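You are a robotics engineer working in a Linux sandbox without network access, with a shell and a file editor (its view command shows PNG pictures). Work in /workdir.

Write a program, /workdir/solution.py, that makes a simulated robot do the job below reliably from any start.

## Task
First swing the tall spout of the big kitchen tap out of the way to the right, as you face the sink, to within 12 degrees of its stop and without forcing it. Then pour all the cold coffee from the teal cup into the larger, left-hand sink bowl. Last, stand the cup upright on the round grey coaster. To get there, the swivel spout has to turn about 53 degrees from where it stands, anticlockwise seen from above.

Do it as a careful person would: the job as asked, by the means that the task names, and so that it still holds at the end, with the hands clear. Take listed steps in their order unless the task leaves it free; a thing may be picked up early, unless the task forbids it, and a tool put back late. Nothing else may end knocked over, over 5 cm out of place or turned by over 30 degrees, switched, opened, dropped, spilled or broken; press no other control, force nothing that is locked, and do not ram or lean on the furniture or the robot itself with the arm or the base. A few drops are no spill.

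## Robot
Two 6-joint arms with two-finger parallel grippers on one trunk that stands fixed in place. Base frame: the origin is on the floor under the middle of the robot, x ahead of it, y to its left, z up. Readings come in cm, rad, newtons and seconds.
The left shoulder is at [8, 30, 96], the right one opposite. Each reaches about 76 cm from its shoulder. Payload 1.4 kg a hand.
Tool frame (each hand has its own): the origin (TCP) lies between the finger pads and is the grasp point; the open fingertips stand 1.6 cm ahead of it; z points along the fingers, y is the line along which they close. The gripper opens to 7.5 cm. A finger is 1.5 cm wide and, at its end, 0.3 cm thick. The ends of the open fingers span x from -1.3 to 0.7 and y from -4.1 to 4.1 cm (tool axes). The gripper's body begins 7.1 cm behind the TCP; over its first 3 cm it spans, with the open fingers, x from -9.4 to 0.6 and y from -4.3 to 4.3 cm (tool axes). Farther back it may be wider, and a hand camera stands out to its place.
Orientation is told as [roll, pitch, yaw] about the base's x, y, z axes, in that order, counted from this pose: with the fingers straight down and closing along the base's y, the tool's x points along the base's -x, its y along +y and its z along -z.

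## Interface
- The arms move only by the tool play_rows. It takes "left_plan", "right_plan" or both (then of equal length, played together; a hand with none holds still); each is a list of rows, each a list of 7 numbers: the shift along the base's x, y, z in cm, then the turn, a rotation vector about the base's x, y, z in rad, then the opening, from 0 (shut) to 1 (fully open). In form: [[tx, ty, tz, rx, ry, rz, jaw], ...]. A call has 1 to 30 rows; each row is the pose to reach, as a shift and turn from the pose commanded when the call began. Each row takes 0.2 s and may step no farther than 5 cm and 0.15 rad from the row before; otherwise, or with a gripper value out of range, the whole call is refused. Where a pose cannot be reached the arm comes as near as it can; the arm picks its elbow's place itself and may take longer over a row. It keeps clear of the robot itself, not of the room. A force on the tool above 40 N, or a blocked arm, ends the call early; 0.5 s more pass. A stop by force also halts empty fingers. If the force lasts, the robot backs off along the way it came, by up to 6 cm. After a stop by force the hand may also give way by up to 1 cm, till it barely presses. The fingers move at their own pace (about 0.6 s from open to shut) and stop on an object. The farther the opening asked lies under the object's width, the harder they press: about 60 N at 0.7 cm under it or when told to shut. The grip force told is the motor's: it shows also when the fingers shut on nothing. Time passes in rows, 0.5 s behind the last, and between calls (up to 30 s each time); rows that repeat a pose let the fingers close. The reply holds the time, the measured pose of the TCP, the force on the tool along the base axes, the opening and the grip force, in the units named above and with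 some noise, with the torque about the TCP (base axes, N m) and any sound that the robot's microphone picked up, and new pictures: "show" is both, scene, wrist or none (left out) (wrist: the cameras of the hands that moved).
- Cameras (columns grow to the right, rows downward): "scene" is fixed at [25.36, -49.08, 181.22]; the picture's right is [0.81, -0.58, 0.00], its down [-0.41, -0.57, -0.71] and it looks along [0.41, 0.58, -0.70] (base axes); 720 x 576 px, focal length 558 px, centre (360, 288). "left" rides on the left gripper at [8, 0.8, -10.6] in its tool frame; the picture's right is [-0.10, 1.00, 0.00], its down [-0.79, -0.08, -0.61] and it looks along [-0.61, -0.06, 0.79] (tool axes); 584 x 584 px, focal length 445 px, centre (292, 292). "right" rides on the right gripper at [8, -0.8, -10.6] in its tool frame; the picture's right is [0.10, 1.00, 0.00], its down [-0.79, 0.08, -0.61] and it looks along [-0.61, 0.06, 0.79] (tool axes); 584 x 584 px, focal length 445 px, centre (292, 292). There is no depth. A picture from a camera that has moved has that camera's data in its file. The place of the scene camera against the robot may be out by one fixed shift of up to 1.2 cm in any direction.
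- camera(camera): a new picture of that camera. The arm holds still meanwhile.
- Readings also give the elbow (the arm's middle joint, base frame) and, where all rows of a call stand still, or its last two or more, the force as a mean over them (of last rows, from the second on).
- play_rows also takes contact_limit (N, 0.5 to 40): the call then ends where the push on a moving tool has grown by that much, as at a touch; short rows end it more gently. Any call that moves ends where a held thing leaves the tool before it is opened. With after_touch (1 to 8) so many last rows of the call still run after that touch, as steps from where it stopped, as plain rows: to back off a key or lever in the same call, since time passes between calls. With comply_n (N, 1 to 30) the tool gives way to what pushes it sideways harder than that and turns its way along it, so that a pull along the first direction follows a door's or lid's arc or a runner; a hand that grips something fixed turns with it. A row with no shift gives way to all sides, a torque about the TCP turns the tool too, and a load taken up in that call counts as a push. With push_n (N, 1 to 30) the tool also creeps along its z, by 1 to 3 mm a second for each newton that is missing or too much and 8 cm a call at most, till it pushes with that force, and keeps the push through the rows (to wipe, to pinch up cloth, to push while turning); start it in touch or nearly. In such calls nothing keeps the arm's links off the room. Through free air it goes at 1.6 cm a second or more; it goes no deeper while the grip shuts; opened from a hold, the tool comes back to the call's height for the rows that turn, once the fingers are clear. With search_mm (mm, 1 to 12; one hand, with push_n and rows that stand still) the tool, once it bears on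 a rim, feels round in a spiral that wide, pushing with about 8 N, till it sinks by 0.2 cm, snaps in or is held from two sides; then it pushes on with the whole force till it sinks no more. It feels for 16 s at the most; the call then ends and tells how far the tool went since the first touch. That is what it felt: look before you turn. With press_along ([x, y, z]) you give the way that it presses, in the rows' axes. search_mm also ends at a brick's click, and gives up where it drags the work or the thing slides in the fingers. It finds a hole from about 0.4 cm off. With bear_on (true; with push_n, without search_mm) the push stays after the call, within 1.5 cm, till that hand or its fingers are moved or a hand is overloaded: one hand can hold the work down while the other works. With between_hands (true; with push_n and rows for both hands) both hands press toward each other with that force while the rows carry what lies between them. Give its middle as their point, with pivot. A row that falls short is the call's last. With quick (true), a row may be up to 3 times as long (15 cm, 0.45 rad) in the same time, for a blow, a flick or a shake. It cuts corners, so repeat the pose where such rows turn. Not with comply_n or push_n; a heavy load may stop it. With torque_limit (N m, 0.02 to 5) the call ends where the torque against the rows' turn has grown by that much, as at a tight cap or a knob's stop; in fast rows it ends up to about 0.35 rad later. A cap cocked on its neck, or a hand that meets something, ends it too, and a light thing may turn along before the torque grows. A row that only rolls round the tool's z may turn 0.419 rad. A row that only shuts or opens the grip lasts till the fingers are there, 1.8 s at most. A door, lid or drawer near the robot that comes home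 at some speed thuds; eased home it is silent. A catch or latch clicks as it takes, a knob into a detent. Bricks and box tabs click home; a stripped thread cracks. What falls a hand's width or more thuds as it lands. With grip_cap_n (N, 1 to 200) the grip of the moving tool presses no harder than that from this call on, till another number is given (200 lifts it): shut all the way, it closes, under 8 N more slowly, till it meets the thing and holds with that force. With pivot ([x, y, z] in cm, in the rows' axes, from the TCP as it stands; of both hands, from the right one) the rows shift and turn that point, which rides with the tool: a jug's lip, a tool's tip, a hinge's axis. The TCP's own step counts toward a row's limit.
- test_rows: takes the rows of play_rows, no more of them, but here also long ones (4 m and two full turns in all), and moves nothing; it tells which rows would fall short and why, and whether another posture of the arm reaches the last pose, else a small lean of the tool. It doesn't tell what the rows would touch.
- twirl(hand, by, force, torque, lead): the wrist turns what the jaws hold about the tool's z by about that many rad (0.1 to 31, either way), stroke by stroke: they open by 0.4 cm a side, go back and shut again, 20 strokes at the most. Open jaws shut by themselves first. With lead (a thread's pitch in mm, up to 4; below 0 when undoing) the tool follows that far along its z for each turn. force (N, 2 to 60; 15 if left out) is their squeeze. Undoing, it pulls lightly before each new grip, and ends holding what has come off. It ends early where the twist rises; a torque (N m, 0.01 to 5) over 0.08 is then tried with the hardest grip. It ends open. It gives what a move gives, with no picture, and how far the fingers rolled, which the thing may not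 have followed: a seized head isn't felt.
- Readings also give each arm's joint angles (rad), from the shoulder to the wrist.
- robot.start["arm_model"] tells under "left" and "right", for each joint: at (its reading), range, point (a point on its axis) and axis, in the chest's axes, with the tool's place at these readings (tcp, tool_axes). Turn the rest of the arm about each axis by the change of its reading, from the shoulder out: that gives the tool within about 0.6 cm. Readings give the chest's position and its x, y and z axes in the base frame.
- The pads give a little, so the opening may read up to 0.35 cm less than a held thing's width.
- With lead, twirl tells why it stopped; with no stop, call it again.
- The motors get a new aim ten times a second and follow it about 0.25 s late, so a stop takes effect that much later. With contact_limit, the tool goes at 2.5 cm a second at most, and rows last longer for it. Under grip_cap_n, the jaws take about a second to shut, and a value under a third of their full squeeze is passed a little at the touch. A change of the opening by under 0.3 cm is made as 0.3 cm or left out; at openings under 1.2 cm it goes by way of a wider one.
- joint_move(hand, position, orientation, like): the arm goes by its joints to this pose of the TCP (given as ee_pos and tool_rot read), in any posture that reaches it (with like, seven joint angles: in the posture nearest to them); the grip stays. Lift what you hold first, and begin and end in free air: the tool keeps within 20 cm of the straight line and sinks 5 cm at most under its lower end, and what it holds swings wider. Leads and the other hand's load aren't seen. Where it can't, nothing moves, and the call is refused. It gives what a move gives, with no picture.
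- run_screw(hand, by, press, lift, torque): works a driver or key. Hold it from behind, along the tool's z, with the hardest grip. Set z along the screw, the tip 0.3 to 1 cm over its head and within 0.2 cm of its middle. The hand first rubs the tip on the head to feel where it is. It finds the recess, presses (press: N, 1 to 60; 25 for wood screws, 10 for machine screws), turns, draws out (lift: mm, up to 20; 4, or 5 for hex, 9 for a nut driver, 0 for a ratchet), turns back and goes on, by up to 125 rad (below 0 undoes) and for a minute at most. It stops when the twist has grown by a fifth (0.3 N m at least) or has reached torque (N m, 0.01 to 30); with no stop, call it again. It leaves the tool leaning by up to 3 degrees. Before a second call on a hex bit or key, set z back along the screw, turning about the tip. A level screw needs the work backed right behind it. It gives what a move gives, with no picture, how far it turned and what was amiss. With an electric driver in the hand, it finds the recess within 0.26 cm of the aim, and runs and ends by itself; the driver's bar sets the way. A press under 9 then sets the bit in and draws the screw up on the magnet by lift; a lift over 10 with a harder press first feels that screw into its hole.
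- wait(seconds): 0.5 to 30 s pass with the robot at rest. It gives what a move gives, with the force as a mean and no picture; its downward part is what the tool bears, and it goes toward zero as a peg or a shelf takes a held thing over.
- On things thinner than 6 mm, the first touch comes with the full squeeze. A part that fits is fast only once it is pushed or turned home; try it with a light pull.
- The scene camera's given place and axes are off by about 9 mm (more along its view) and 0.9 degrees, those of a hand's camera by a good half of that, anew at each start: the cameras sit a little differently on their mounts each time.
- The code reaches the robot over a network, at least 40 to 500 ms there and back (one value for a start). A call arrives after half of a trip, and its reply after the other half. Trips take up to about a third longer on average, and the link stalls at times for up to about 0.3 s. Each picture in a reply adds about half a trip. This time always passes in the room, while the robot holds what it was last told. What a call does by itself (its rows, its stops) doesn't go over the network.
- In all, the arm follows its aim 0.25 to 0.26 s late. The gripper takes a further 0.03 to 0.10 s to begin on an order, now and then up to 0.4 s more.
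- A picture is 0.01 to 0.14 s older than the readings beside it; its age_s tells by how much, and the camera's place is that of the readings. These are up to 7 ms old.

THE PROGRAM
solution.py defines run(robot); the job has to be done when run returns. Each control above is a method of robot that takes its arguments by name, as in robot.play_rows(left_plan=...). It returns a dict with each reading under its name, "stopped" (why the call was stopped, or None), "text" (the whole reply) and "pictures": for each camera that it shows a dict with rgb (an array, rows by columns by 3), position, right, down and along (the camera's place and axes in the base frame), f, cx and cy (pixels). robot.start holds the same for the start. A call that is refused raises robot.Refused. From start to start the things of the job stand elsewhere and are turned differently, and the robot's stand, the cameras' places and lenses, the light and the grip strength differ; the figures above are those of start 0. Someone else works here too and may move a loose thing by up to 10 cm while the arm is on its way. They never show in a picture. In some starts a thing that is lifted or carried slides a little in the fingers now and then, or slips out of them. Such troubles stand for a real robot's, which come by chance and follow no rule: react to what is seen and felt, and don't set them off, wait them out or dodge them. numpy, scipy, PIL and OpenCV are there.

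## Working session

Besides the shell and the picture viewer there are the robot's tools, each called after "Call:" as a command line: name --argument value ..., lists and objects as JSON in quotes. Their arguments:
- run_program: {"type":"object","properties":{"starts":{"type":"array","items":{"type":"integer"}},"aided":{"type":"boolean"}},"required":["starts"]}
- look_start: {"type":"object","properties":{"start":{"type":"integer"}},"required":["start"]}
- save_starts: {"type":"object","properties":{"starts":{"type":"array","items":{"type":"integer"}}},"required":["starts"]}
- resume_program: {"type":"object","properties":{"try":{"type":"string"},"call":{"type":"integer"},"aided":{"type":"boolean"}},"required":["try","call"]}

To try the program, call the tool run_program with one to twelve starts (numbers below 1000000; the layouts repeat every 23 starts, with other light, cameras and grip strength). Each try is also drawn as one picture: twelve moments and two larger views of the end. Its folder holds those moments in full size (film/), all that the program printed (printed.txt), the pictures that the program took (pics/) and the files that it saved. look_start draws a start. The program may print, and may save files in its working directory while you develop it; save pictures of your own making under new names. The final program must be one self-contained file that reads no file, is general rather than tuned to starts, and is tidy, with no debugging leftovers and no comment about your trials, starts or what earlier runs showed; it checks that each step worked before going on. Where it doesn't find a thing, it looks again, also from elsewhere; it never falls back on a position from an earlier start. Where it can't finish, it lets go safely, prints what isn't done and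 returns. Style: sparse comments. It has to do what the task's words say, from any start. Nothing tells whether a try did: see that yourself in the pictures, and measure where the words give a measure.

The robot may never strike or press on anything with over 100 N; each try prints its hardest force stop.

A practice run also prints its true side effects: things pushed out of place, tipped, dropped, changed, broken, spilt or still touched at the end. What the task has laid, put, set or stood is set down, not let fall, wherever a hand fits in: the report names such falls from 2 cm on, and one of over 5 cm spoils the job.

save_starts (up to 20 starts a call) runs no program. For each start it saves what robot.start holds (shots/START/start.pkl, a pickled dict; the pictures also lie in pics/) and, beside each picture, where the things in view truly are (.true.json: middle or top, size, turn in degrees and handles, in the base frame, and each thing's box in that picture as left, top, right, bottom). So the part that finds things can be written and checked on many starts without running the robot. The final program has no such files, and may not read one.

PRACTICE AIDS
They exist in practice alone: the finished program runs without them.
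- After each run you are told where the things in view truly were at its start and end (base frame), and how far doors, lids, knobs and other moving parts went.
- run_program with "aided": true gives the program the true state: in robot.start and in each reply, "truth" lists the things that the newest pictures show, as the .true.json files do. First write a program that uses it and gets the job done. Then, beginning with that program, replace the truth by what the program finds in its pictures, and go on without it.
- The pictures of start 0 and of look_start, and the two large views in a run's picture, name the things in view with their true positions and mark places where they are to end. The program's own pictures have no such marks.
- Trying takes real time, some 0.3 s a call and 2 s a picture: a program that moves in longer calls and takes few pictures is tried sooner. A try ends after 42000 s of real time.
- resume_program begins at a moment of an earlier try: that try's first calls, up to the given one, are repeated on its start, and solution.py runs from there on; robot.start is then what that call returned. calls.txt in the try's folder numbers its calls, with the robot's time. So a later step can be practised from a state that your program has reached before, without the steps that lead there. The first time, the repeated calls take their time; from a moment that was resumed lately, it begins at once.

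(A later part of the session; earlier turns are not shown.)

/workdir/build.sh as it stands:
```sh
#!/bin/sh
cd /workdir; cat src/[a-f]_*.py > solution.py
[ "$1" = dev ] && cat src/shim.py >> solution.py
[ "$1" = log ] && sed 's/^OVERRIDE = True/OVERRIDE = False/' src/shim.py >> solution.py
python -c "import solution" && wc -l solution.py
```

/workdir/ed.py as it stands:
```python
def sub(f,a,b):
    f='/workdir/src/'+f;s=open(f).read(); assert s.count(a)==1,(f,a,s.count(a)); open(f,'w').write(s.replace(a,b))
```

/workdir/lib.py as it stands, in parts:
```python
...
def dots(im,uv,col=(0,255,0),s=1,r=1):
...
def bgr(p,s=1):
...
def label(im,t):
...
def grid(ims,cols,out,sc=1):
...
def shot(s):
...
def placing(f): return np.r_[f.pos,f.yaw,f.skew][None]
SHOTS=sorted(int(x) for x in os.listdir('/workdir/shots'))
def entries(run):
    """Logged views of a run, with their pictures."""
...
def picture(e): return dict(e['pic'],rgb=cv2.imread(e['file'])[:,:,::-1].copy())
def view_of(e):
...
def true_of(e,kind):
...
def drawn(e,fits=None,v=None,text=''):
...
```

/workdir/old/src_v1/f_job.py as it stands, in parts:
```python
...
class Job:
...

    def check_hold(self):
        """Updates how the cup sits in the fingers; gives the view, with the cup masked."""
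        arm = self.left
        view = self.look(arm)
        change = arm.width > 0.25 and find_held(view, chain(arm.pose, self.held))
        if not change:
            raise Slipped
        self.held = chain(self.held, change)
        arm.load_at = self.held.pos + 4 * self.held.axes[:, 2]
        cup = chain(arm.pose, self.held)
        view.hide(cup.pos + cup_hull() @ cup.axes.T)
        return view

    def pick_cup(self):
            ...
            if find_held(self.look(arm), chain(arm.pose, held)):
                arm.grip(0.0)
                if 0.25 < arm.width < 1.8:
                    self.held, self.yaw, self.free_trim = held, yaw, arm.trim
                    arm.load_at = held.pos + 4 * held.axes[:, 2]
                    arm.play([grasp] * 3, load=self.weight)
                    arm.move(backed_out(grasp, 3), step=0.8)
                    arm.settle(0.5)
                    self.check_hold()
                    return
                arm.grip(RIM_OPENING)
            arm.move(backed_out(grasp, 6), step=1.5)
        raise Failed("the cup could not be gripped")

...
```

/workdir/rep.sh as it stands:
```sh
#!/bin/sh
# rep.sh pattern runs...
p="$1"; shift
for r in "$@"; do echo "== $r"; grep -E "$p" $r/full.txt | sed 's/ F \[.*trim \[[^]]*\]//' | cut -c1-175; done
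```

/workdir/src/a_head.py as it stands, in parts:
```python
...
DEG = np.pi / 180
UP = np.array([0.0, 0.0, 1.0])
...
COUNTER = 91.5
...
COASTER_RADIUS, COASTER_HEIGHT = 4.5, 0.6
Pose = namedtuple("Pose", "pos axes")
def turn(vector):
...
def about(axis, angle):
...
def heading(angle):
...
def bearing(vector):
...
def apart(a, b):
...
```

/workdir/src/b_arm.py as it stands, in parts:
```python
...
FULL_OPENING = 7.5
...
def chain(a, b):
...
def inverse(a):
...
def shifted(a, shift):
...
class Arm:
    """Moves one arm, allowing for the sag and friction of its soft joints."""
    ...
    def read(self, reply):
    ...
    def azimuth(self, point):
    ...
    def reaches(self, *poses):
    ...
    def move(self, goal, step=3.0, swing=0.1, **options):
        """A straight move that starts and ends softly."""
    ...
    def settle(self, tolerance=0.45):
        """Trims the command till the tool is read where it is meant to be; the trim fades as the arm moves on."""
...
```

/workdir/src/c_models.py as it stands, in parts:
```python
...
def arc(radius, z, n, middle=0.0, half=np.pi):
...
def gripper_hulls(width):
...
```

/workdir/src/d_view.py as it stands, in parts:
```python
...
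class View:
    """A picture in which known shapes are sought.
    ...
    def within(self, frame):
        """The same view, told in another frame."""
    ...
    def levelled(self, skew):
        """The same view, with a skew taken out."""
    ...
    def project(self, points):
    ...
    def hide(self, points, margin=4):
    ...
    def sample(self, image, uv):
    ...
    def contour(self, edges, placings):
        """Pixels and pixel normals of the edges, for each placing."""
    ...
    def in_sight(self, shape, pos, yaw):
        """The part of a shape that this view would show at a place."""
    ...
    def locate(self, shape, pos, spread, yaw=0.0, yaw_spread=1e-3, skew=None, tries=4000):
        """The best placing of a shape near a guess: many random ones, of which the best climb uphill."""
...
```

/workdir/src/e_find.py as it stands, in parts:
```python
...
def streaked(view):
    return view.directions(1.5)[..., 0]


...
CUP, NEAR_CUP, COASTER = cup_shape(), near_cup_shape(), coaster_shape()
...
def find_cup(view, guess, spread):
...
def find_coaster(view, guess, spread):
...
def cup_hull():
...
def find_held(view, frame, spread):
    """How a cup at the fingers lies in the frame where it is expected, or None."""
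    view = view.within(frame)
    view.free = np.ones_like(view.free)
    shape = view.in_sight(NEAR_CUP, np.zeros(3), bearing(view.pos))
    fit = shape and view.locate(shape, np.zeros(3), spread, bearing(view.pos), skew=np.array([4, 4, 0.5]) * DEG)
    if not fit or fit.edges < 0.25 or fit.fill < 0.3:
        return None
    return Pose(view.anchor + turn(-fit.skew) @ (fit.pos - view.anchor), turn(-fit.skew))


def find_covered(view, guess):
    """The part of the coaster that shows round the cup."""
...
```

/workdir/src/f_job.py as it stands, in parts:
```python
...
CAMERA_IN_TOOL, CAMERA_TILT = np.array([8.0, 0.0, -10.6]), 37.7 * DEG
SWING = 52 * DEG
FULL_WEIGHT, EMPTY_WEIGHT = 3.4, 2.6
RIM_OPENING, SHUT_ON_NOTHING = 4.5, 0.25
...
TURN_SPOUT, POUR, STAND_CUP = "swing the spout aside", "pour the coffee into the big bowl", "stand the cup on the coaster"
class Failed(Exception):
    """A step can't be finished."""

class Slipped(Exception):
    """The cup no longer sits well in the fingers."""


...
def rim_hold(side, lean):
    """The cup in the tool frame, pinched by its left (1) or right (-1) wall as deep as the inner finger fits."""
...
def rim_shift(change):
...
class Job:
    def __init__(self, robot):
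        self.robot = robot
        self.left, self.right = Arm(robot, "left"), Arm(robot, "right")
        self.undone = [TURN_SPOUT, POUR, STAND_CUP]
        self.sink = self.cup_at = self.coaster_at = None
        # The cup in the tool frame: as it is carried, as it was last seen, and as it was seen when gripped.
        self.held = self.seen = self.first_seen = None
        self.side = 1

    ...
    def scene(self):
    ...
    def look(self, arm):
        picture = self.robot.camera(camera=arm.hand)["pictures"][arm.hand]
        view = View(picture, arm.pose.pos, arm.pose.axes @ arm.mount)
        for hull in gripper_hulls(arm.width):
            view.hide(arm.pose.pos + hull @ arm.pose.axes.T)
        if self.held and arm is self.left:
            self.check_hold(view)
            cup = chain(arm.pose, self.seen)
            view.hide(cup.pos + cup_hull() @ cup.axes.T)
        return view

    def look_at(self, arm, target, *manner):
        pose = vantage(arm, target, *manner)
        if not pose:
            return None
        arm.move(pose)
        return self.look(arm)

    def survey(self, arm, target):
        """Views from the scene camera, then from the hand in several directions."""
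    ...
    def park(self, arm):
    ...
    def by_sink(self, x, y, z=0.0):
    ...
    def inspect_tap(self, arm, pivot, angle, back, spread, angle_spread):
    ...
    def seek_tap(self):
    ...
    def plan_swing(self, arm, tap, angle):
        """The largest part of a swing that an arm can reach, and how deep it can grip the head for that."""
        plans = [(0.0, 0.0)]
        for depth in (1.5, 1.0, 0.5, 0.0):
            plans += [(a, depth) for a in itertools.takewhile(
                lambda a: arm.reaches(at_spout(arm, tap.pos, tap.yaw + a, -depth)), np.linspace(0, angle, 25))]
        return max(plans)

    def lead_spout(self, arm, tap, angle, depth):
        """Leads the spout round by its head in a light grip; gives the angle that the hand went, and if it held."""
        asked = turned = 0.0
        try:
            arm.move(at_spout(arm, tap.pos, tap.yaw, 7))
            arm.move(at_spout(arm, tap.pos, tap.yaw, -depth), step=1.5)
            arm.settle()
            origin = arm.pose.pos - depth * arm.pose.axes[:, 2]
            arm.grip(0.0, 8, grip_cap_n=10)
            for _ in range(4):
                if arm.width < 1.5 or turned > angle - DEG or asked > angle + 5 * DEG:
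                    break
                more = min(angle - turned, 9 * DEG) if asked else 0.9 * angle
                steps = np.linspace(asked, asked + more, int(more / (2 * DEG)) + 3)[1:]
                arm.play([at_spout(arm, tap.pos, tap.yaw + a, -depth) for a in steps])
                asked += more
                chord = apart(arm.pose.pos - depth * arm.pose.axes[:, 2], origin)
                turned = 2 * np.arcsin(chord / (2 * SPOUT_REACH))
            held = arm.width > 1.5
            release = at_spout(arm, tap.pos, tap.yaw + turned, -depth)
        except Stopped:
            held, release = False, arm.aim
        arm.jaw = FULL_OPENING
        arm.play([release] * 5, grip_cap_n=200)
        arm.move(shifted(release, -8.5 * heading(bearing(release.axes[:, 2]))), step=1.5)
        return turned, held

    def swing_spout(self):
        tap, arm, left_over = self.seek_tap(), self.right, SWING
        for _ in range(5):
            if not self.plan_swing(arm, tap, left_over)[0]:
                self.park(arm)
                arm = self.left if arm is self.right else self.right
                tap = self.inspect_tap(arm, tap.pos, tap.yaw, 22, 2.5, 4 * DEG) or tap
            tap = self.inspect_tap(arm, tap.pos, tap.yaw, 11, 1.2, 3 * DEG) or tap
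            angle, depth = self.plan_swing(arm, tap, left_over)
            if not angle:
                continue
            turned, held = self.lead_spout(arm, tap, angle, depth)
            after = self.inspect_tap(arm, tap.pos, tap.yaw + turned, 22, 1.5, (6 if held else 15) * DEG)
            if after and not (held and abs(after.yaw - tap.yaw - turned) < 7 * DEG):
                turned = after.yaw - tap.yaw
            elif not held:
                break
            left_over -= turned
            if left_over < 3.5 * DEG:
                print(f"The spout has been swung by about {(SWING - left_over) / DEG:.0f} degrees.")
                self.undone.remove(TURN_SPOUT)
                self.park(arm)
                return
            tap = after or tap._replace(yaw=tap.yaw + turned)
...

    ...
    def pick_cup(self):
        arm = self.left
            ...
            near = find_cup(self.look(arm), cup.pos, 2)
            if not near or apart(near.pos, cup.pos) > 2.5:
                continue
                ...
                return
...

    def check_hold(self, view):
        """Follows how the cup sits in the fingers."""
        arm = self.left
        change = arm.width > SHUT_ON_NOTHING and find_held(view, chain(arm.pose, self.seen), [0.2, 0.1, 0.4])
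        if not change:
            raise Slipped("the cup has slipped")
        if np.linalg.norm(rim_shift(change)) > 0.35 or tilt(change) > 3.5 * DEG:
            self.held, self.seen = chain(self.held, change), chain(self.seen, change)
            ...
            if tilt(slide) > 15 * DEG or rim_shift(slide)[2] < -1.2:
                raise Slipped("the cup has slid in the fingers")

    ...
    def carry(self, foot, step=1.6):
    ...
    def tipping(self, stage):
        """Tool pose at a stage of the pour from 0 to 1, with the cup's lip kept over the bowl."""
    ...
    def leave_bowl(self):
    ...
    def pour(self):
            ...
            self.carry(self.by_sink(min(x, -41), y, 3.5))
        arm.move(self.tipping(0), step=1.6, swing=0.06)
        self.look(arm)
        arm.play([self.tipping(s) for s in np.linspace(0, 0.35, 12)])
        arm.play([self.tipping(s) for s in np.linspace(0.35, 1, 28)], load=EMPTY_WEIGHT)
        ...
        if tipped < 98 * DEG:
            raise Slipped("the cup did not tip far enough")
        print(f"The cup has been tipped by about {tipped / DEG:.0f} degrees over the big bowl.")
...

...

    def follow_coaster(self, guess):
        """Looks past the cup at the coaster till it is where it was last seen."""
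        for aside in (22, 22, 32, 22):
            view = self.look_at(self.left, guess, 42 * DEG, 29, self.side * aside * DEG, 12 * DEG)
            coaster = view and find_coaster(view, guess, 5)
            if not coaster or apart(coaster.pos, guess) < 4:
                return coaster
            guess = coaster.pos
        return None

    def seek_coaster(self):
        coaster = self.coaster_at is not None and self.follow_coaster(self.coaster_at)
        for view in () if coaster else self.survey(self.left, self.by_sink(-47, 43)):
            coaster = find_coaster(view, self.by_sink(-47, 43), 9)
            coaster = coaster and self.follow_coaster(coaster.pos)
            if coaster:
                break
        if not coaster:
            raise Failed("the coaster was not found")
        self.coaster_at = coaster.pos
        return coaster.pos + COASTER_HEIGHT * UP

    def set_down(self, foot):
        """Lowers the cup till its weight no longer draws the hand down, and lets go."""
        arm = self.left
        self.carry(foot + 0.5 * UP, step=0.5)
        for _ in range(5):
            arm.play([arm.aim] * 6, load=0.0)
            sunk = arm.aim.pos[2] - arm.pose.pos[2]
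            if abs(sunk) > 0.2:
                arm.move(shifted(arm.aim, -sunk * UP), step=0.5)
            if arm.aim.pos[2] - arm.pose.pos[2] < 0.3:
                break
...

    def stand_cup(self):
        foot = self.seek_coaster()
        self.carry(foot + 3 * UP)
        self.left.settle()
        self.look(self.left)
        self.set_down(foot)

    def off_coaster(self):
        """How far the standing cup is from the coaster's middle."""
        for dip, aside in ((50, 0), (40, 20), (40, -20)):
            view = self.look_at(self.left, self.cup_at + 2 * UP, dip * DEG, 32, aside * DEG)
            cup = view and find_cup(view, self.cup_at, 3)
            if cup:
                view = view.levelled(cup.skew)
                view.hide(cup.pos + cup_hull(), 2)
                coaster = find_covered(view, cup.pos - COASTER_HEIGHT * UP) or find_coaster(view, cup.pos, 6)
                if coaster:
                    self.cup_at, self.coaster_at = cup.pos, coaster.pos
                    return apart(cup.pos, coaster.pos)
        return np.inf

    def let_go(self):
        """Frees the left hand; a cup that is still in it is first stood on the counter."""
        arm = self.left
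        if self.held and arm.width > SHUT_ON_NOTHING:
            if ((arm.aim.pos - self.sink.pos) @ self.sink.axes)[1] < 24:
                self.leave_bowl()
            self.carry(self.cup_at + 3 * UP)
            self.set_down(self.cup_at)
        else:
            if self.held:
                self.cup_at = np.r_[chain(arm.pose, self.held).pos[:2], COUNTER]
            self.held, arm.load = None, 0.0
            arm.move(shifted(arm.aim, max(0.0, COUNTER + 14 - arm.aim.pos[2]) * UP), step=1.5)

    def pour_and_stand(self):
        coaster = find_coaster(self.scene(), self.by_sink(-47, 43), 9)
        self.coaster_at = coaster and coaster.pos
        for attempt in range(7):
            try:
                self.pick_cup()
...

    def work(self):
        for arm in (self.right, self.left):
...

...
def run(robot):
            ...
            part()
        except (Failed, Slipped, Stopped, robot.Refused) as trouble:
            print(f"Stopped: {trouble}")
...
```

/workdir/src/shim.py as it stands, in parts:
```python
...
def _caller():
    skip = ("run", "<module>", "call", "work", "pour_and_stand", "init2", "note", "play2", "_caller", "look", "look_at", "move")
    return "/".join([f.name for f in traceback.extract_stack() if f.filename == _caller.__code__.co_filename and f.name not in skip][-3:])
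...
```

```bash
cd /workdir && cat > t9.py <<'E'
from lib import *
def fh(view, frame, spread, skew):
    view = view.within(frame)
    view.free = np.ones_like(view.free)
    shape = view.in_sight(NEAR_CUP, np.zeros(3), bearing(view.pos))
    fit = view.locate(shape, np.zeros(3), spread, bearing(view.pos), skew=np.array(skew) * DEG)
    p=Pose(view.anchor + turn(-fit.skew) @ (fit.pos - view.anchor), turn(-fit.skew))
    return fit,p,view.contour(shape.edges,placing(fit))[0][0]
ims=[]
for r,ns in (('runs/010_start17',(33,36,40)),('runs/010_start22',(35,39)),('runs/010_start21',(49,))):
    for e in entries(r):
        if e['n'] in ns:
            c=[c for c in e['calls'] if c[0]=='held'][0]
            frame=Pose(*c[1][0])
            im=drawn(e)
            for sp,sk in (([.2,.1,.4],[4,4,.5]),([.5,.2,1.2],[4,8,.5])):
                fit,p,uv=fh(view_of(e),frame,sp,sk)
                print(e['name'],e['width'],sp,rim_shift(p),(fit.skew/DEG).round(1),'%.2f %.2f'%(fit.edges,fit.fill))
            im=bgr(picture(e));dots(im,c[5],(0,0,255),r=1.5);dots(im,uv,(0,255,0),r=1.5)
            ims.append(label(im[::-1,::-1],e['name']))
grid(ims,3,'v/a.png',0.75)
E
python t9.py; ./rep.sh 'pinch/grip|pick_cup left' runs/010_start17 runs/010_start22
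```

```text
010/17#33 1.19 [0.2, 0.1, 0.4] [0.02 0.08 0.22] [ 0.5 -1.1  0. ] 0.69 0.98
010/17#33 1.19 [0.5, 0.2, 1.2] [0.02 0.08 0.22] [ 0.5 -1.   0. ] 0.69 0.98
010/17#36 0.68 [0.2, 0.1, 0.4] [-0.25 -0.04 -0.72] [-3.9 12.1  0.1] 0.26 0.93
010/17#36 0.68 [0.5, 0.2, 1.2] [ 0.5   0.28 -2.04] [-1.6  6.9  0. ] 0.59 0.92
010/17#40 0.68 [0.2, 0.1, 0.4] [ 0.16 -0.03 -0.02] [-2.9  2.5  0.1] 0.41 0.95
010/17#40 0.68 [0.5, 0.2, 1.2] [ 0.65  0.3  -1.65] [ 2.8 -6.8  0. ] 0.72 0.89
010/22#35 1.08 [0.2, 0.1, 0.4] [0.02 0.02 0.07] [ 1.7  4.4 -0.1] 0.68 0.95
010/22#35 1.08 [0.5, 0.2, 1.2] [ 0.13 -0.04  0.03] [ 1.5  3.7 -0. ] 0.73 0.94
010/22#39 0.46 [0.2, 0.1, 0.4] [-0.38 -0.02 -1.71] [-0.5  8.5  0.1] 0.31 0.99
010/22#39 0.46 [0.5, 0.2, 1.2] [ 0.66 -0.31 -2.37] [-3.2  3.8 -0.1] 0.67 1.00
010/21#49 0.68 [0.2, 0.1, 0.4] [-0.15  0.08 -0.14] [-1.6 15.8  0.2] 0.76 0.85
010/21#49 0.68 [0.5, 0.2, 1.2] [-0.05  0.12 -0.19] [-1.5 15.4  0. ] 0.81 0.89
== runs/010_start17
   25 t56 pick_cup left [ 46.7  17.9 103.3] err [-0.05  0.02 -0.41] [0.1 0.5 0.3] w 4.5 
   32 t64 pick_cup/pinch/grip left [49.6 16.4 97.8] err [-0.02  0.09  0.07] [-0.1 -0.2  0.3] w 1.19 
   34 t66 pick_cup left [49.6 16.4 97.8] err [0.04 0.01 0.18] [-0.3 -0.3  0.3] w 1.19 
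   35 t68 pick_cup left [ 48.2  17.3 100.8] err [ 0.14 -0.07  0.94] [-0.4 -0.8 -0.3] w 0.68 
   50 t102 pick_cup left [ 44.9  17.2 103.4] err [-0.1   0.08 -0.32] [0.2 0.6 0.3] w 4.46 
   57 t110 pick_cup/pinch/grip left [47.6 15.3 98.5] err [ 0.03  0.17 -0.17] [0.3 0.5 0.2] w 1.0 
   59 t112 pick_cup left [47.6 15.3 98.5] err [ 0.07  0.13 -0.06] [0.3 0.4 0.3] w 1.0 
   60 t114 pick_cup left [ 46.5  16.5 101.5] err [-0.05  0.01 -0.02] [-0.1  0.4  0.1] w 1.0 
== runs/010_start22
   25 t61 pick_cup left [ 52.4  30.1 103.3] err [-0.08 -0.09 -0.47] [-0.   0.5 -0.3] w 4.51 
   31 t69 pick_cup/pinch/grip left [55.2 31.6 97.9] err [-0.11  0.08  0.01] [ 0.4 -0.1 -0. ] w 1.43 
   33 t72 pick_cup left [55.2 31.6 97.9] err [0.11 0.03 0.27] [ 0.2 -0.6 -0.5] w 1.08 
   34 t74 pick_cup left [ 53.8  30.9 100.9] err [ 0.09  0.01 -0.02] [ 0.   0.  -0.6] w 1.08 
   49 t114 pick_cup left [ 53.   30.4 103.3] err [-0.18 -0.07 -0.39] [-0.   0.6 -0.4] w 4.48 
   55 t123 pick_cup/pinch/grip left [56.3 31.5 98.1] err [-0.   -0.    0.07] [-0.  -0.3 -0.1] w 1.13 
   57 t125 pick_cup left [56.3 31.5 98.1] err [ 0.11 -0.    0.2 ] [-0.1 -0.6 -0.1] w 1.13 
   58 t128 pick_cup left [ 54.7  31.2 101.1] err [0.19 0.09 0.02] [-0.1  0.1 -0.3] w 1.13 
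```

View /workdir/v/a.png

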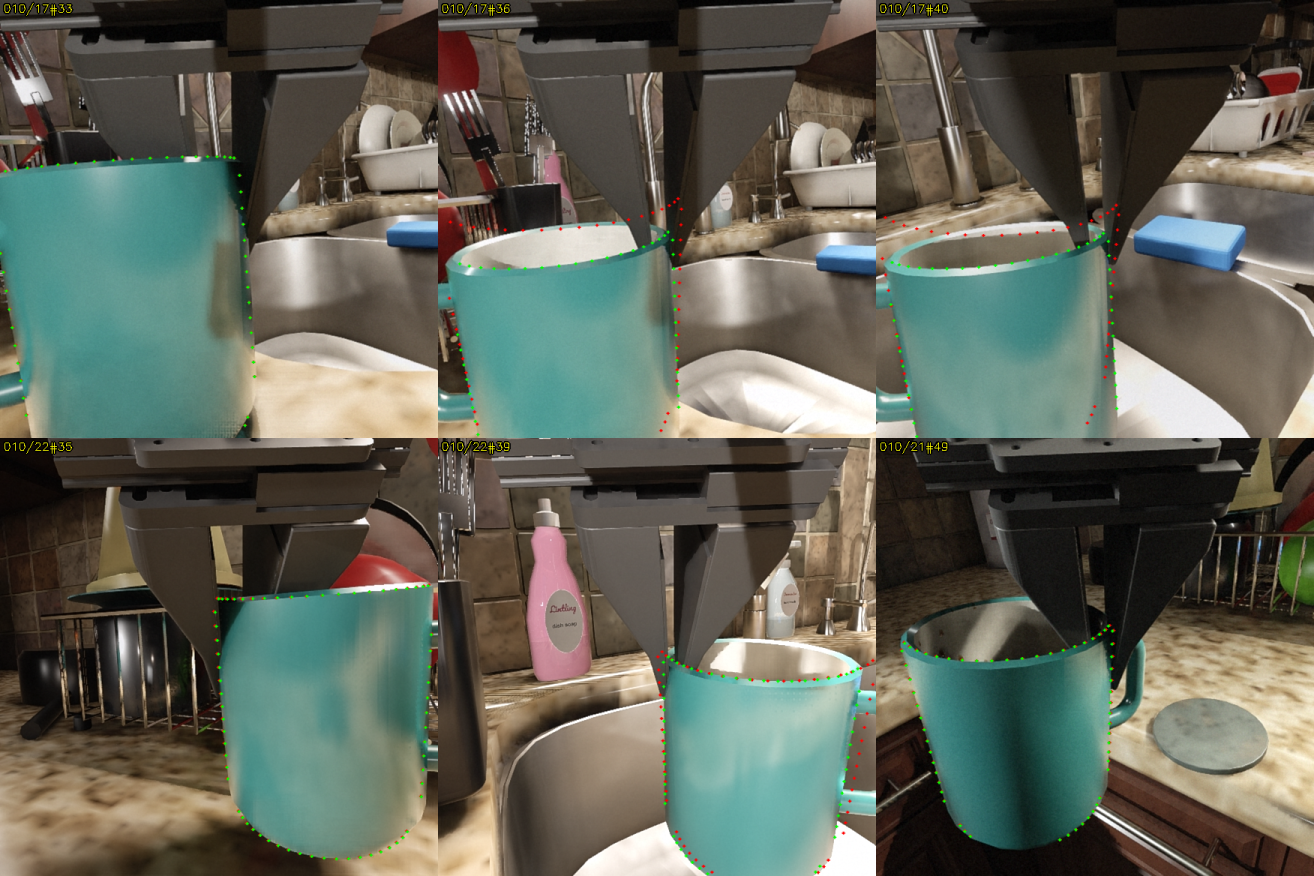

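```bash
cd /workdir && python - <<'E'
from lib import *
for r in sorted(glob.glob('runs/0[01][0-9]_start*')):
    if int(r[5:8])<8: continue
    L=pickle.load(open(r+'/log.pkl','rb'))
    c=[e['truth']['slate coaster'] for e in L if 'slate coaster' in e['truth']]
    cup=[e['truth']['teal coffee cup']['centre'] for e in L if not e['held']]
    piv=L[0]['truth']['swivel spout']['pivot']
    sc=[e for e in L if e['cam']=='scene'][0]['pic']['position']
    co=np.array(c[0]['centre']); 
    print(r[5:],'coaster',co[:2],'->',np.array(c[-1]['centre'])-co,c[-1]['yaw']-c[0]['yaw'],'rel',(co-piv)[:2],'cup rel',(true_of(L[0],'cup')[0]-piv)[:2],'cam',np.round(sc))
E
```

```text
008_start1 coaster [40.  20.4] -> [0.1 0.  0. ] 1.0 rel [-47.5  35.7] cup rel [-35.18  44.89] cam [ -0. -77. 199.]
008_start2 coaster [39.8 15.4] -> [0. 0. 0.] 0.0 rel [-47.7  35.7] cup rel [-35.31  39.19] cam [-56. -95. 206.]
009_start11 coaster [33.4 58.8] -> [0. 0. 0.] 0.0 rel [-54.1  49.1] cup rel [-39.12  35.2 ] cam [-68.  78. 222.]
009_start12 coaster [45.4 36.3] -> [0. 0. 0.] -1.0 rel [-47.1  51.6] cup rel [-34.31  38.34] cam [ 47. -53. 185.]
009_start13 coaster [44.  39.9] -> [0.1 0.  0. ] 0.0 rel [-53.5  50.2] cup rel [-38.02  34.51] cam [-12.  80. 197.]
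009_start14 coaster [38.1 23.7] -> [0. 0. 0.] 0.0 rel [-54.4  39. ] cup rel [-36.17  42.36] cam [ 36. -51. 187.]
009_start3 coaster [47.7 34.3] -> [0. 0. 0.] 0.0 rel [-49.8  49.6] cup rel [-37.19  35.08] cam [ 20.  63. 173.]
009_start5 coaster [41.5 29.8] -> [0. 0. 0.] 0.0 rel [-51.   45.1] cup rel [-34.86  36.79] cam [ 34. -56. 181.]
009_start6 coaster [38.5 28.2] -> [0. 0. 0.] 0.0 rel [-54.   43.5] cup rel [-35.48  40.59] cam [  1. -42. 179.]
009_start7 coaster [48.9 28.3] -> [0. 0. 0.] 1.0 rel [-48.6  48.6] cup rel [-35.66  36.7 ] cam [ 38.  64. 175.]
009_start8 coaster [46.4 35.3] -> [0. 0. 0.] 0.0 rel [-46.1  50.6] cup rel [-38.98  39.18] cam [ 35.  64. 184.]
009_start9 coaster [49.7 28.9] -> [0. 0. 0.] 0.0 rel [-47.8  49.2] cup rel [-36.21  35.34] cam [ -8.  64. 200.]
010_start11 coaster [33.4 58.8] -> [0. 0. 0.] 0.0 rel [-54.1  49.1] cup rel [-39.12  35.2 ] cam [-68.  78. 222.]
010_start14 coaster [38.1 23.7] -> [0. 0. 0.] 0.0 rel [-54.4  39. ] cup rel [-36.17  42.36] cam [ 36. -51. 187.]
010_start15 coaster [46.6 35. ] -> [0. 0. 0.] -1.0 rel [-50.9  45.3] cup rel [-37.6   42.54] cam [ 44. -63. 174.]
010_start16 coaster [46.5 29.6] -> [0. 0. 0.] 0.0 rel [-51.   44.9] cup rel [-35.14  44.1 ] cam [ 51.  65. 177.]
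010_start17 coaster [51.1 34.8] -> [0. 0. 0.] 0.0 rel [-41.4  50.1] cup rel [-42.05  35.02] cam [ 11.  43. 188.]
010_start18 coaster [41.5 16.4] -> [0. 0. 0.] 0.0 rel [-51.   36.7] cup rel [-35.94  44.7 ] cam [ 25.  64. 185.]
010_start19 coaster [38.1 20.6] -> [0. 0. 0.] 0.0 rel [-54.4  35.9] cup rel [-34.7   42.05] cam [ 29.  54. 187.]
010_start20 coaster [39.4 29.2] -> [0. 0. 0.] 0.0 rel [-53.1  44.5] cup rel [-37.65  42.19] cam [ 27. -50. 186.]
010_start21 coaster [33.1 59.7] -> [0. 0. 0.] 0.0 rel [-54.4  50. ] cup rel [-38.94  39.13] cam [ 20.  69. 188.]
010_start22 coaster [41.3 21.3] -> [0. 0. 0.] 0.0 rel [-51.2  36.6] cup rel [-36.49  44.  ] cam [ 16. -69. 212.]
010_start7 coaster [48.9 28.3] -> [0. 0. 0.] 0.0 rel [-48.6  48.6] cup rel [-35.66  36.7 ] cam [ 38.  64. 175.]
```

```bash
cd /workdir && cat > t10.py <<'E'
from lib import *
class R:
    start={'left_tool_rot':[0,0,0],'left_ee_pos':[30,30,88],'left_gripper_width':1}
arm=Arm(R,'left')
def toolview(held):
    p=dict(position=[8,.8,-10.6],right=[-.1,.995,0],down=[-.79,-.08,-.61],along=[-.61,-.06,.79],f=445,cx=292,cy=292,rgb=np.zeros((584,584,3)))
    v=View(p)
    for h in gripper_hulls(1.1): v.hide(h)
    v.hide(held.pos+cup_hull()@held.axes.T)
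    return v
lay={}
for s in range(23):
    if s in SHOTS:
        d,T=shot(s)
        if 'slate coaster' in T and 'swivel spout' in T: lay[s]=(np.array(T['slate coaster']['centre']),np.array(T['swivel spout']['pivot']))
for s,(co,piv) in lay.items():
    co[2]=COUNTER
    out=[]
    for side in (1,-1):
      for lean in (45,55):
        held=rim_hold(side,lean*DEG);v=toolview(held);best=None;t0=time.time()
        ring=co+arc(COASTER_RADIUS+1.5,0,12)
        for tip,off,dist,b in itertools.product((0,10,20,30),range(-60,61,10),(10,12,14,17),range(0,360,15)):
            foot=co+dist*heading(b*DEG)+(3+tip*.06)*UP
            rel=foot-piv
            if not(-54<rel[0]<-35 and rel[1]>24): continue
            yaw=arm.azimuth(foot)+off*DEG
            pose=chain(Pose(foot,about('z',yaw)@about('y',-tip*DEG*-1*-1*-1) ),inverse(held))
            cost=abs(off)+1.5*tip+dist
            if best and cost>=best[0]: continue
            if v.sample(v.free,v.project((ring-pose.pos)@pose.axes)).min()>.5 and arm.reaches(pose):
                best=(cost,tip,off,dist,b,round(np.arccos(-pose.axes[2,2])/DEG))
        out.append(best and best[1:])
    print(s,co[:2],(co-piv)[:2],out)
E
time python t10.py
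```

```text
0 [47.3 25.2] [-50.2  40.5] [None, None, (0, -60, 17, 90, 45), (20, -60, 17, 90, 35)]
1 [40.  20.4] [-47.5  35.7] [(30, 40, 12, 240, 15), None, (0, -40, 17, 105, 45), (30, -40, 17, 105, 25)]
2 [39.8 15.4] [-47.7  35.7] [(30, 60, 12, 255, 15), None, (10, -30, 17, 105, 35), (0, -50, 17, 90, 55)]
3 [47.7 34.3] [-49.8  49.6] [(0, 40, 14, 255, 45), (30, 40, 14, 255, 25), None, None]
4 [35.6 52. ] [-51.9  42.3] [(0, 30, 14, 270, 45), (0, 40, 17, 270, 55), None, None]
5 [41.5 29.8] [-51.   45.1] [(30, 60, 14, 270, 15), None, None, None]
6 [38.5 28.2] [-54.   43.5] [None, None, None, None]
7 [48.9 28.3] [-48.6  48.6] [(0, 50, 14, 255, 45), (0, 60, 17, 255, 55), (0, -50, 17, 105, 45), (20, -50, 17, 105, 35)]
8 [46.4 35.3] [-46.1  50.6] [(0, 40, 14, 255, 45), (0, 50, 17, 255, 55), (0, -60, 17, 105, 45), (20, -60, 17, 105, 35)]
9 [49.7 28.9] [-47.8  49.2] [(0, 50, 14, 255, 45), (0, 60, 17, 255, 55), (0, -50, 17, 105, 45), (20, -50, 17, 105, 35)]
11 [33.4 58.8] [-54.1  49.1] [(0, 30, 14, 285, 45), (10, 40, 17, 285, 45), None, None]
12 [45.4 36.3] [-47.1  51.6] [(0, 40, 14, 255, 45), (0, 50, 17, 255, 55), (0, -60, 17, 105, 45), (30, -60, 17, 105, 25)]
13 [44.  39.9] [-53.5  50.2] [(0, 50, 14, 270, 45), (0, 60, 17, 270, 55), None, None]
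14 [38.1 23.7] [-54.4  39. ] [None, None, None, None]
15 [46.6 35. ] [-50.9  45.3] [None, None, None, None]
16 [46.5 29.6] [-51.   44.9] [(10, 60, 14, 270, 35), None, None, None]
17 [51.1 34.8] [-41.4  50.1] [(0, 10, 14, 225, 45), (0, 20, 17, 225, 55), (10, -40, 17, 120, 35), None]
18 [41.5 16.4] [-51.   36.7] [None, None, (0, -50, 17, 90, 45), (10, -50, 17, 90, 45)]
19 [38.1 20.6] [-54.4  35.9] [None, None, None, None]
20 [39.4 29.2] [-53.1  44.5] [None, None, None, None]
21 [33.1 59.7] [-54.4  50. ] [(0, 30, 14, 285, 45), (0, 40, 17, 285, 55), None, None]
22 [41.3 21.3] [-51.2  36.6] [None, None, (0, -60, 17, 90, 45), (0, -60, 17, 90, 55)]
real	0m14.531s
user	0m14.644s
sys	0m0.076s
```

```bash
cd /workdir && cp -r src old/src_v2 && python - <<'E'
from ed import sub
F='f_job.py'
sub(F,'''SWING = 52 * DEG
''','''SWING, SWING_ENOUGH, TRAIL = 53 * DEG, 47 * DEG, 5 * DEG
''')
sub(F,'''class Slipped(Exception):
    """The cup no longer sits well in the fingers."""
''','''class Hitch(Exception):
    """The cup has to be put down and taken anew."""
''')
sub(F,'''        self.sink = self.cup_at = self.coaster_at = None
''','''        self.sink = self.cup_at = self.coaster_at = self.coaster_in_scene = None
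''')
sub(F,'''        if self.held and arm is self.left:
            self.check_hold(view)
            cup = chain(arm.pose, self.seen)
            view.hide(cup.pos + cup_hull() @ cup.axes.T)
        return view
''','''        return view
''')
sub(F,'''        """The largest part of a swing that an arm can reach, and how deep it can grip the head for that."""''',
'''        """How far an arm can follow the spout's head, up to an angle, and how deep it can grip it for that."""''')
sub(F,'''    def lead_spout(self, arm, tap, angle, depth):''','''    def lead_spout(self, arm, tap, angle, limit, depth):''')
sub(F,'''                if arm.width < 1.5 or turned > angle - DEG or asked > angle + 5 * DEG:
                    break
                more = min(angle - turned, 9 * DEG) if asked else 0.9 * angle
''','''                more = min(angle - turned if asked else 0.9 * angle, limit - asked)
                if arm.width < 1.5 or more < DEG:
                    break
''')
sub(F,'''        tap, arm, left_over = self.seek_tap(), self.right, SWING
        for _ in range(5):
            if not self.plan_swing(arm, tap, left_over)[0]:''','''        tap, arm, swung = self.seek_tap(), self.right, 0.0
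        for _ in range(5):
            if self.plan_swing(arm, tap, SWING - swung)[0] < TRAIL:''')
sub(F,'''            angle, depth = self.plan_swing(arm, tap, left_over)
            if not angle:
                continue
            turned, held = self.lead_spout(arm, tap, angle, depth)
            after = self.inspect_tap(arm, tap.pos, tap.yaw + turned, 22, 1.5, (6 if held else 15) * DEG)
            if after and not (held and abs(after.yaw - tap.yaw - turned) < 7 * DEG):
                turned = after.yaw - tap.yaw
            elif not held:
                break
            left_over -= turned
            if left_over < 3.5 * DEG:
                print(f"The spout has been swung by about {(SWING - left_over) / DEG:.0f} degrees.")
''','''            limit, depth = self.plan_swing(arm, tap, SWING - swung + TRAIL)
            if not limit:
                continue
            turned, held = self.lead_spout(arm, tap, SWING - swung, limit, depth)
            after = self.inspect_tap(arm, tap.pos, tap.yaw + turned, 22, 1.5, (6 if held else 15) * DEG)
            if not (after or held):
                break
            swung += after.yaw - tap.yaw if after else turned
            if swung > SWING_ENOUGH:
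                print(f"The spout has been swung by about {swung / DEG:.0f} degrees.")
''')
sub(F,'''        for _ in range(5):
            arm.jaw = RIM_OPENING''','''        for attempt in range(5):
            arm.jaw = RIM_OPENING''')
sub(F,'''apart(near.pos, cup.pos) > 2.5:''','''apart(near.pos, cup.pos) > 2.5 + 0.8 * attempt:''')
sub(F,'''                self.look(arm)
                return
''','''                self.check_hold()
                return
''')
sub(F,'''    def check_hold(self, view):
        """Follows how the cup sits in the fingers."""
        arm = self.left
        change = arm.width > SHUT_ON_NOTHING and find_held(view, chain(arm.pose, self.seen), [0.2, 0.1, 0.4])
        if not change:
            raise Slipped("the cup has slipped")
''','''    def check_hold(self):
        """Follows how the cup sits in the fingers."""
        arm = self.left
        view = self.look(arm)
        change = arm.width > SHUT_ON_NOTHING and find_held(view, chain(arm.pose, self.seen), [0.2, 0.1, 0.4])
        if not change:
            raise Hitch("the cup has slipped")
''')
sub(F,'''raise Slipped("the cup has slid in the fingers")''','''raise Hitch("the cup has slid in the fingers")''')
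sub(F,'''        arm.move(self.tipping(0), step=1.6, swing=0.06)
        self.look(arm)
''','''        arm.move(self.tipping(0), step=1.6, swing=0.06)
        self.check_hold()
''')
sub(F,'''        self.look(arm)
        tipped =''','''        self.check_hold()
        tipped =''')
sub(F,'''raise Slipped("the cup did not tip''','''raise Hitch("the cup did not tip''')
s=open('src/'+F).read()
a=s.index('    def follow_coaster'); b=s.index('    def set_down')
s=s[:a]+'''    def follow_coaster(self, guess):
        """Looks at the coaster from above till it is where it was last seen."""
        for _ in range(3):
            view = self.look_at(self.left, guess, 45 * DEG, 29, 0.0, 14 * DEG)
            coaster = view and find_coaster(view, guess, 5)
            if not coaster or apart(coaster.pos, guess) < 4:
                return coaster
            guess = coaster.pos
        return None

    def seek_coaster(self):
        """Measures the coaster's place with the empty hand, and notes where the scene camera shows it then."""
        self.left.jaw = FULL_OPENING
        for view in self.survey(self.left, self.by_sink(-47, 43)):
            coaster = find_coaster(view, self.by_sink(-47, 43), 9)
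            coaster = coaster and self.follow_coaster(coaster.pos)
            if coaster:
                self.coaster_at = coaster.pos
                self.coaster_in_scene = find_coaster(self.scene(), coaster.pos, 3)
                self.park(self.left)
                self.coaster_in_scene = find_coaster(self.scene(), coaster.pos, 3) or self.coaster_in_scene
                return

    def watch_coaster(self):
        before = self.coaster_in_scene
        now = before and find_coaster(self.scene(), before.pos, 5)
        if now and apart(now.pos, before.pos) > 1.0:
            self.coaster_at = self.coaster_in_scene = None
            self.avoid = now.pos
            raise Hitch("the coaster has been moved")

'''+s[b:]
a=s.index('    def stand_cup'); b=s.index('    def work')
s=s[:a]+'''    def stand_cup(self):
        if self.coaster_at is None:
            raise Hitch("the coaster is not in sight")
        self.watch_coaster()
        self.carry(self.by_sink(-42, 36, 3.5))
        self.watch_coaster()
        foot = self.coaster_at + COASTER_HEIGHT * UP
        self.carry(foot + 2.5 * UP)
        self.left.settle()
        self.check_hold()
        self.set_down(foot)

    def off_coaster(self):
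        """How far the standing cup is from the coaster's middle."""
        self.coaster_at = self.coaster_in_scene = None
        for dip, aside in ((50, 0), (40, 20), (40, -20)):
            view = self.look_at(self.left, self.cup_at + 2 * UP, dip * DEG, 32, aside * DEG)
            cup = view and find_cup(view, self.cup_at, 3)
            if cup:
                view = view.levelled(cup.skew)
                view.hide(cup.pos + cup_hull(), 2)
                coaster = find_covered(view, cup.pos - COASTER_HEIGHT * UP) or find_coaster(view, cup.pos, 6)
                if coaster:
                    self.cup_at, self.coaster_at = cup.pos, coaster.pos
                    return apart(cup.pos, coaster.pos)
        return np.inf

    def let_go(self):
        """Frees the left hand; a cup that is still in it is first stood on the counter."""
        arm = self.left
        if self.held and arm.width > SHUT_ON_NOTHING:
            if ((arm.aim.pos - self.sink.pos) @ self.sink.axes)[1] < 24:
                self.leave_bowl()
            avoid = next(p for p in (self.coaster_at, self.avoid, self.cup_at) if p is not None)
            spots = self.cup_at, self.by_sink(-42, 36), self.by_sink(-42, 50)
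            foot = min(spots, key=lambda p: apart(p, arm.aim.pos) + 10 * max(0, 9 - apart(p, avoid)))
            self.carry(foot + 2.5 * UP)
            self.set_down(foot)
        else:
            if self.held:
                self.cup_at = np.r_[chain(arm.pose, self.held).pos[:2], COUNTER]
            self.held, arm.load = None, 0.0
            arm.move(shifted(arm.aim, max(0.0, COUNTER + 14 - arm.aim.pos[2]) * UP), step=1.5)

    def pour_and_stand(self):
        for attempt in range(8):
            try:
                if self.coaster_at is None:
                    self.avoid = None
                    self.seek_coaster()
                self.pick_cup()
                if POUR in self.undone:
                    self.pour()
                self.stand_cup()
                if self.off_coaster() < 1.5 + 0.2 * attempt:
                    print("The cup stands on the coaster.")
                    self.undone.remove(STAND_CUP)
                    return
            except (Hitch, Stopped) as trouble:
                print(f"Taking the cup anew: {trouble}")
                self.let_go()
        raise Failed("the cup could not be brought onto the coaster")

'''+s[b:]
s=s.replace('(Failed, Slipped, Stopped','(Failed, Hitch, Stopped')
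open('src/'+F,'w').write(s)
sub('e_find.py','''    fit = shape and view.locate(shape, np.zeros(3), spread, bearing(view.pos), skew=np.array([4, 4, 0.5]) * DEG)
    if not fit or fit.edges < 0.25 or fit.fill < 0.3:
        return None
''','''    fits = []
    for wider in (1, 3) if shape else ():
        skew = np.array([4, 2 + 2 * wider, 0.5]) * DEG
        fits.append(view.locate(shape, np.zeros(3), wider * np.array(spread), bearing(view.pos), skew=skew))
        if fits[0].edges > 0.55:
            break
    fit = max(fits, key=lambda fit: fit.edges, default=None)
    if not fit or fit.edges < 0.25 or fit.fill < 0.3:
        return None
''')
E
grep -n Slipped src/*.py; ./build.sh log
```

```text
1178 solution.py
```

```bash
cd /workdir && python - <<'E'
from ed import sub
F='f_job.py'
sub(F,'''            if not (after or held):
                break
            swung += after.yaw - tap.yaw if after else turned
''','''            if after:
                seen = after.yaw - tap.yaw
                turned = np.clip(seen, turned - TRAIL, turned) if held else seen
            elif not held:
                break
            swung += turned
''')
sub(F,'''        self.sink = self.cup_at = self.coaster_at = self.coaster_in_scene = None
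''','''        self.sink = self.cup_at = self.coaster_at = self.coaster_in_scene = None
        self.coaster_measured = False
''')
sub(F,'''        self.left.jaw = FULL_OPENING
        for view''','''        self.left.jaw, self.coaster_at = FULL_OPENING, None
        for view''')
sub(F,'''                self.coaster_at = coaster.pos
                self.coaster_in_scene = find_coaster(self.scene(), coaster.pos, 3)
''','''                self.coaster_at, self.coaster_measured = coaster.pos, True
                self.coaster_in_scene = find_coaster(self.scene(), coaster.pos, 3)
''')
sub(F,'''            self.coaster_at = self.coaster_in_scene = None
            self.avoid = now.pos
''','''            self.coaster_at, self.coaster_measured = now.pos, False
''')
sub(F,'''        if self.coaster_at is None:
            raise Hitch''','''        if not self.coaster_measured:
            raise Hitch''')
sub(F,'''        self.coaster_at = self.coaster_in_scene = None
        for dip''','''        self.coaster_measured, self.coaster_in_scene = False, None
        for dip''')
sub(F,'''                    self.cup_at, self.coaster_at = cup.pos, coaster.pos
''','''                    self.cup_at, self.coaster_at, self.coaster_measured = cup.pos, coaster.pos, True
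''')
sub(F,'''            avoid = next(p for p in (self.coaster_at, self.avoid, self.cup_at) if p is not None)
''','''            avoid = self.cup_at if self.coaster_at is None else self.coaster_at
''')
s=open('src/'+F).read()
a=s.index('    def pour_and_stand'); b=s.index('    def work')
s=s[:a]+'''    def deliver(self):
        """Takes the cup, empties it if it is still full, and sets it down where the coaster was seen."""
        for _ in range(6):
            try:
                if not self.coaster_measured:
                    self.seek_coaster()
                self.pick_cup()
                if POUR in self.undone:
                    self.pour()
                return self.stand_cup()
            except (Hitch, Stopped) as trouble:
                print(f"Taking the cup anew: {trouble}")
                self.let_go()
        raise Failed("the cup could not be brought to the coaster")

    def pour_and_stand(self):
        for tolerance in (1.5, 1.8, 2.1, 2.4):
            self.deliver()
            if self.off_coaster() < tolerance:
                print("The cup stands on the coaster.")
                self.undone.remove(STAND_CUP)
                return
        raise Failed("the cup was not seen on the coaster's middle")

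'''+s[b:]
open('src/'+F,'w').write(s)
sub('shim.py','"pour_and_stand",','"pour_and_stand", "deliver",')
E
./build.sh log
```

```text
1186 solution.py
```

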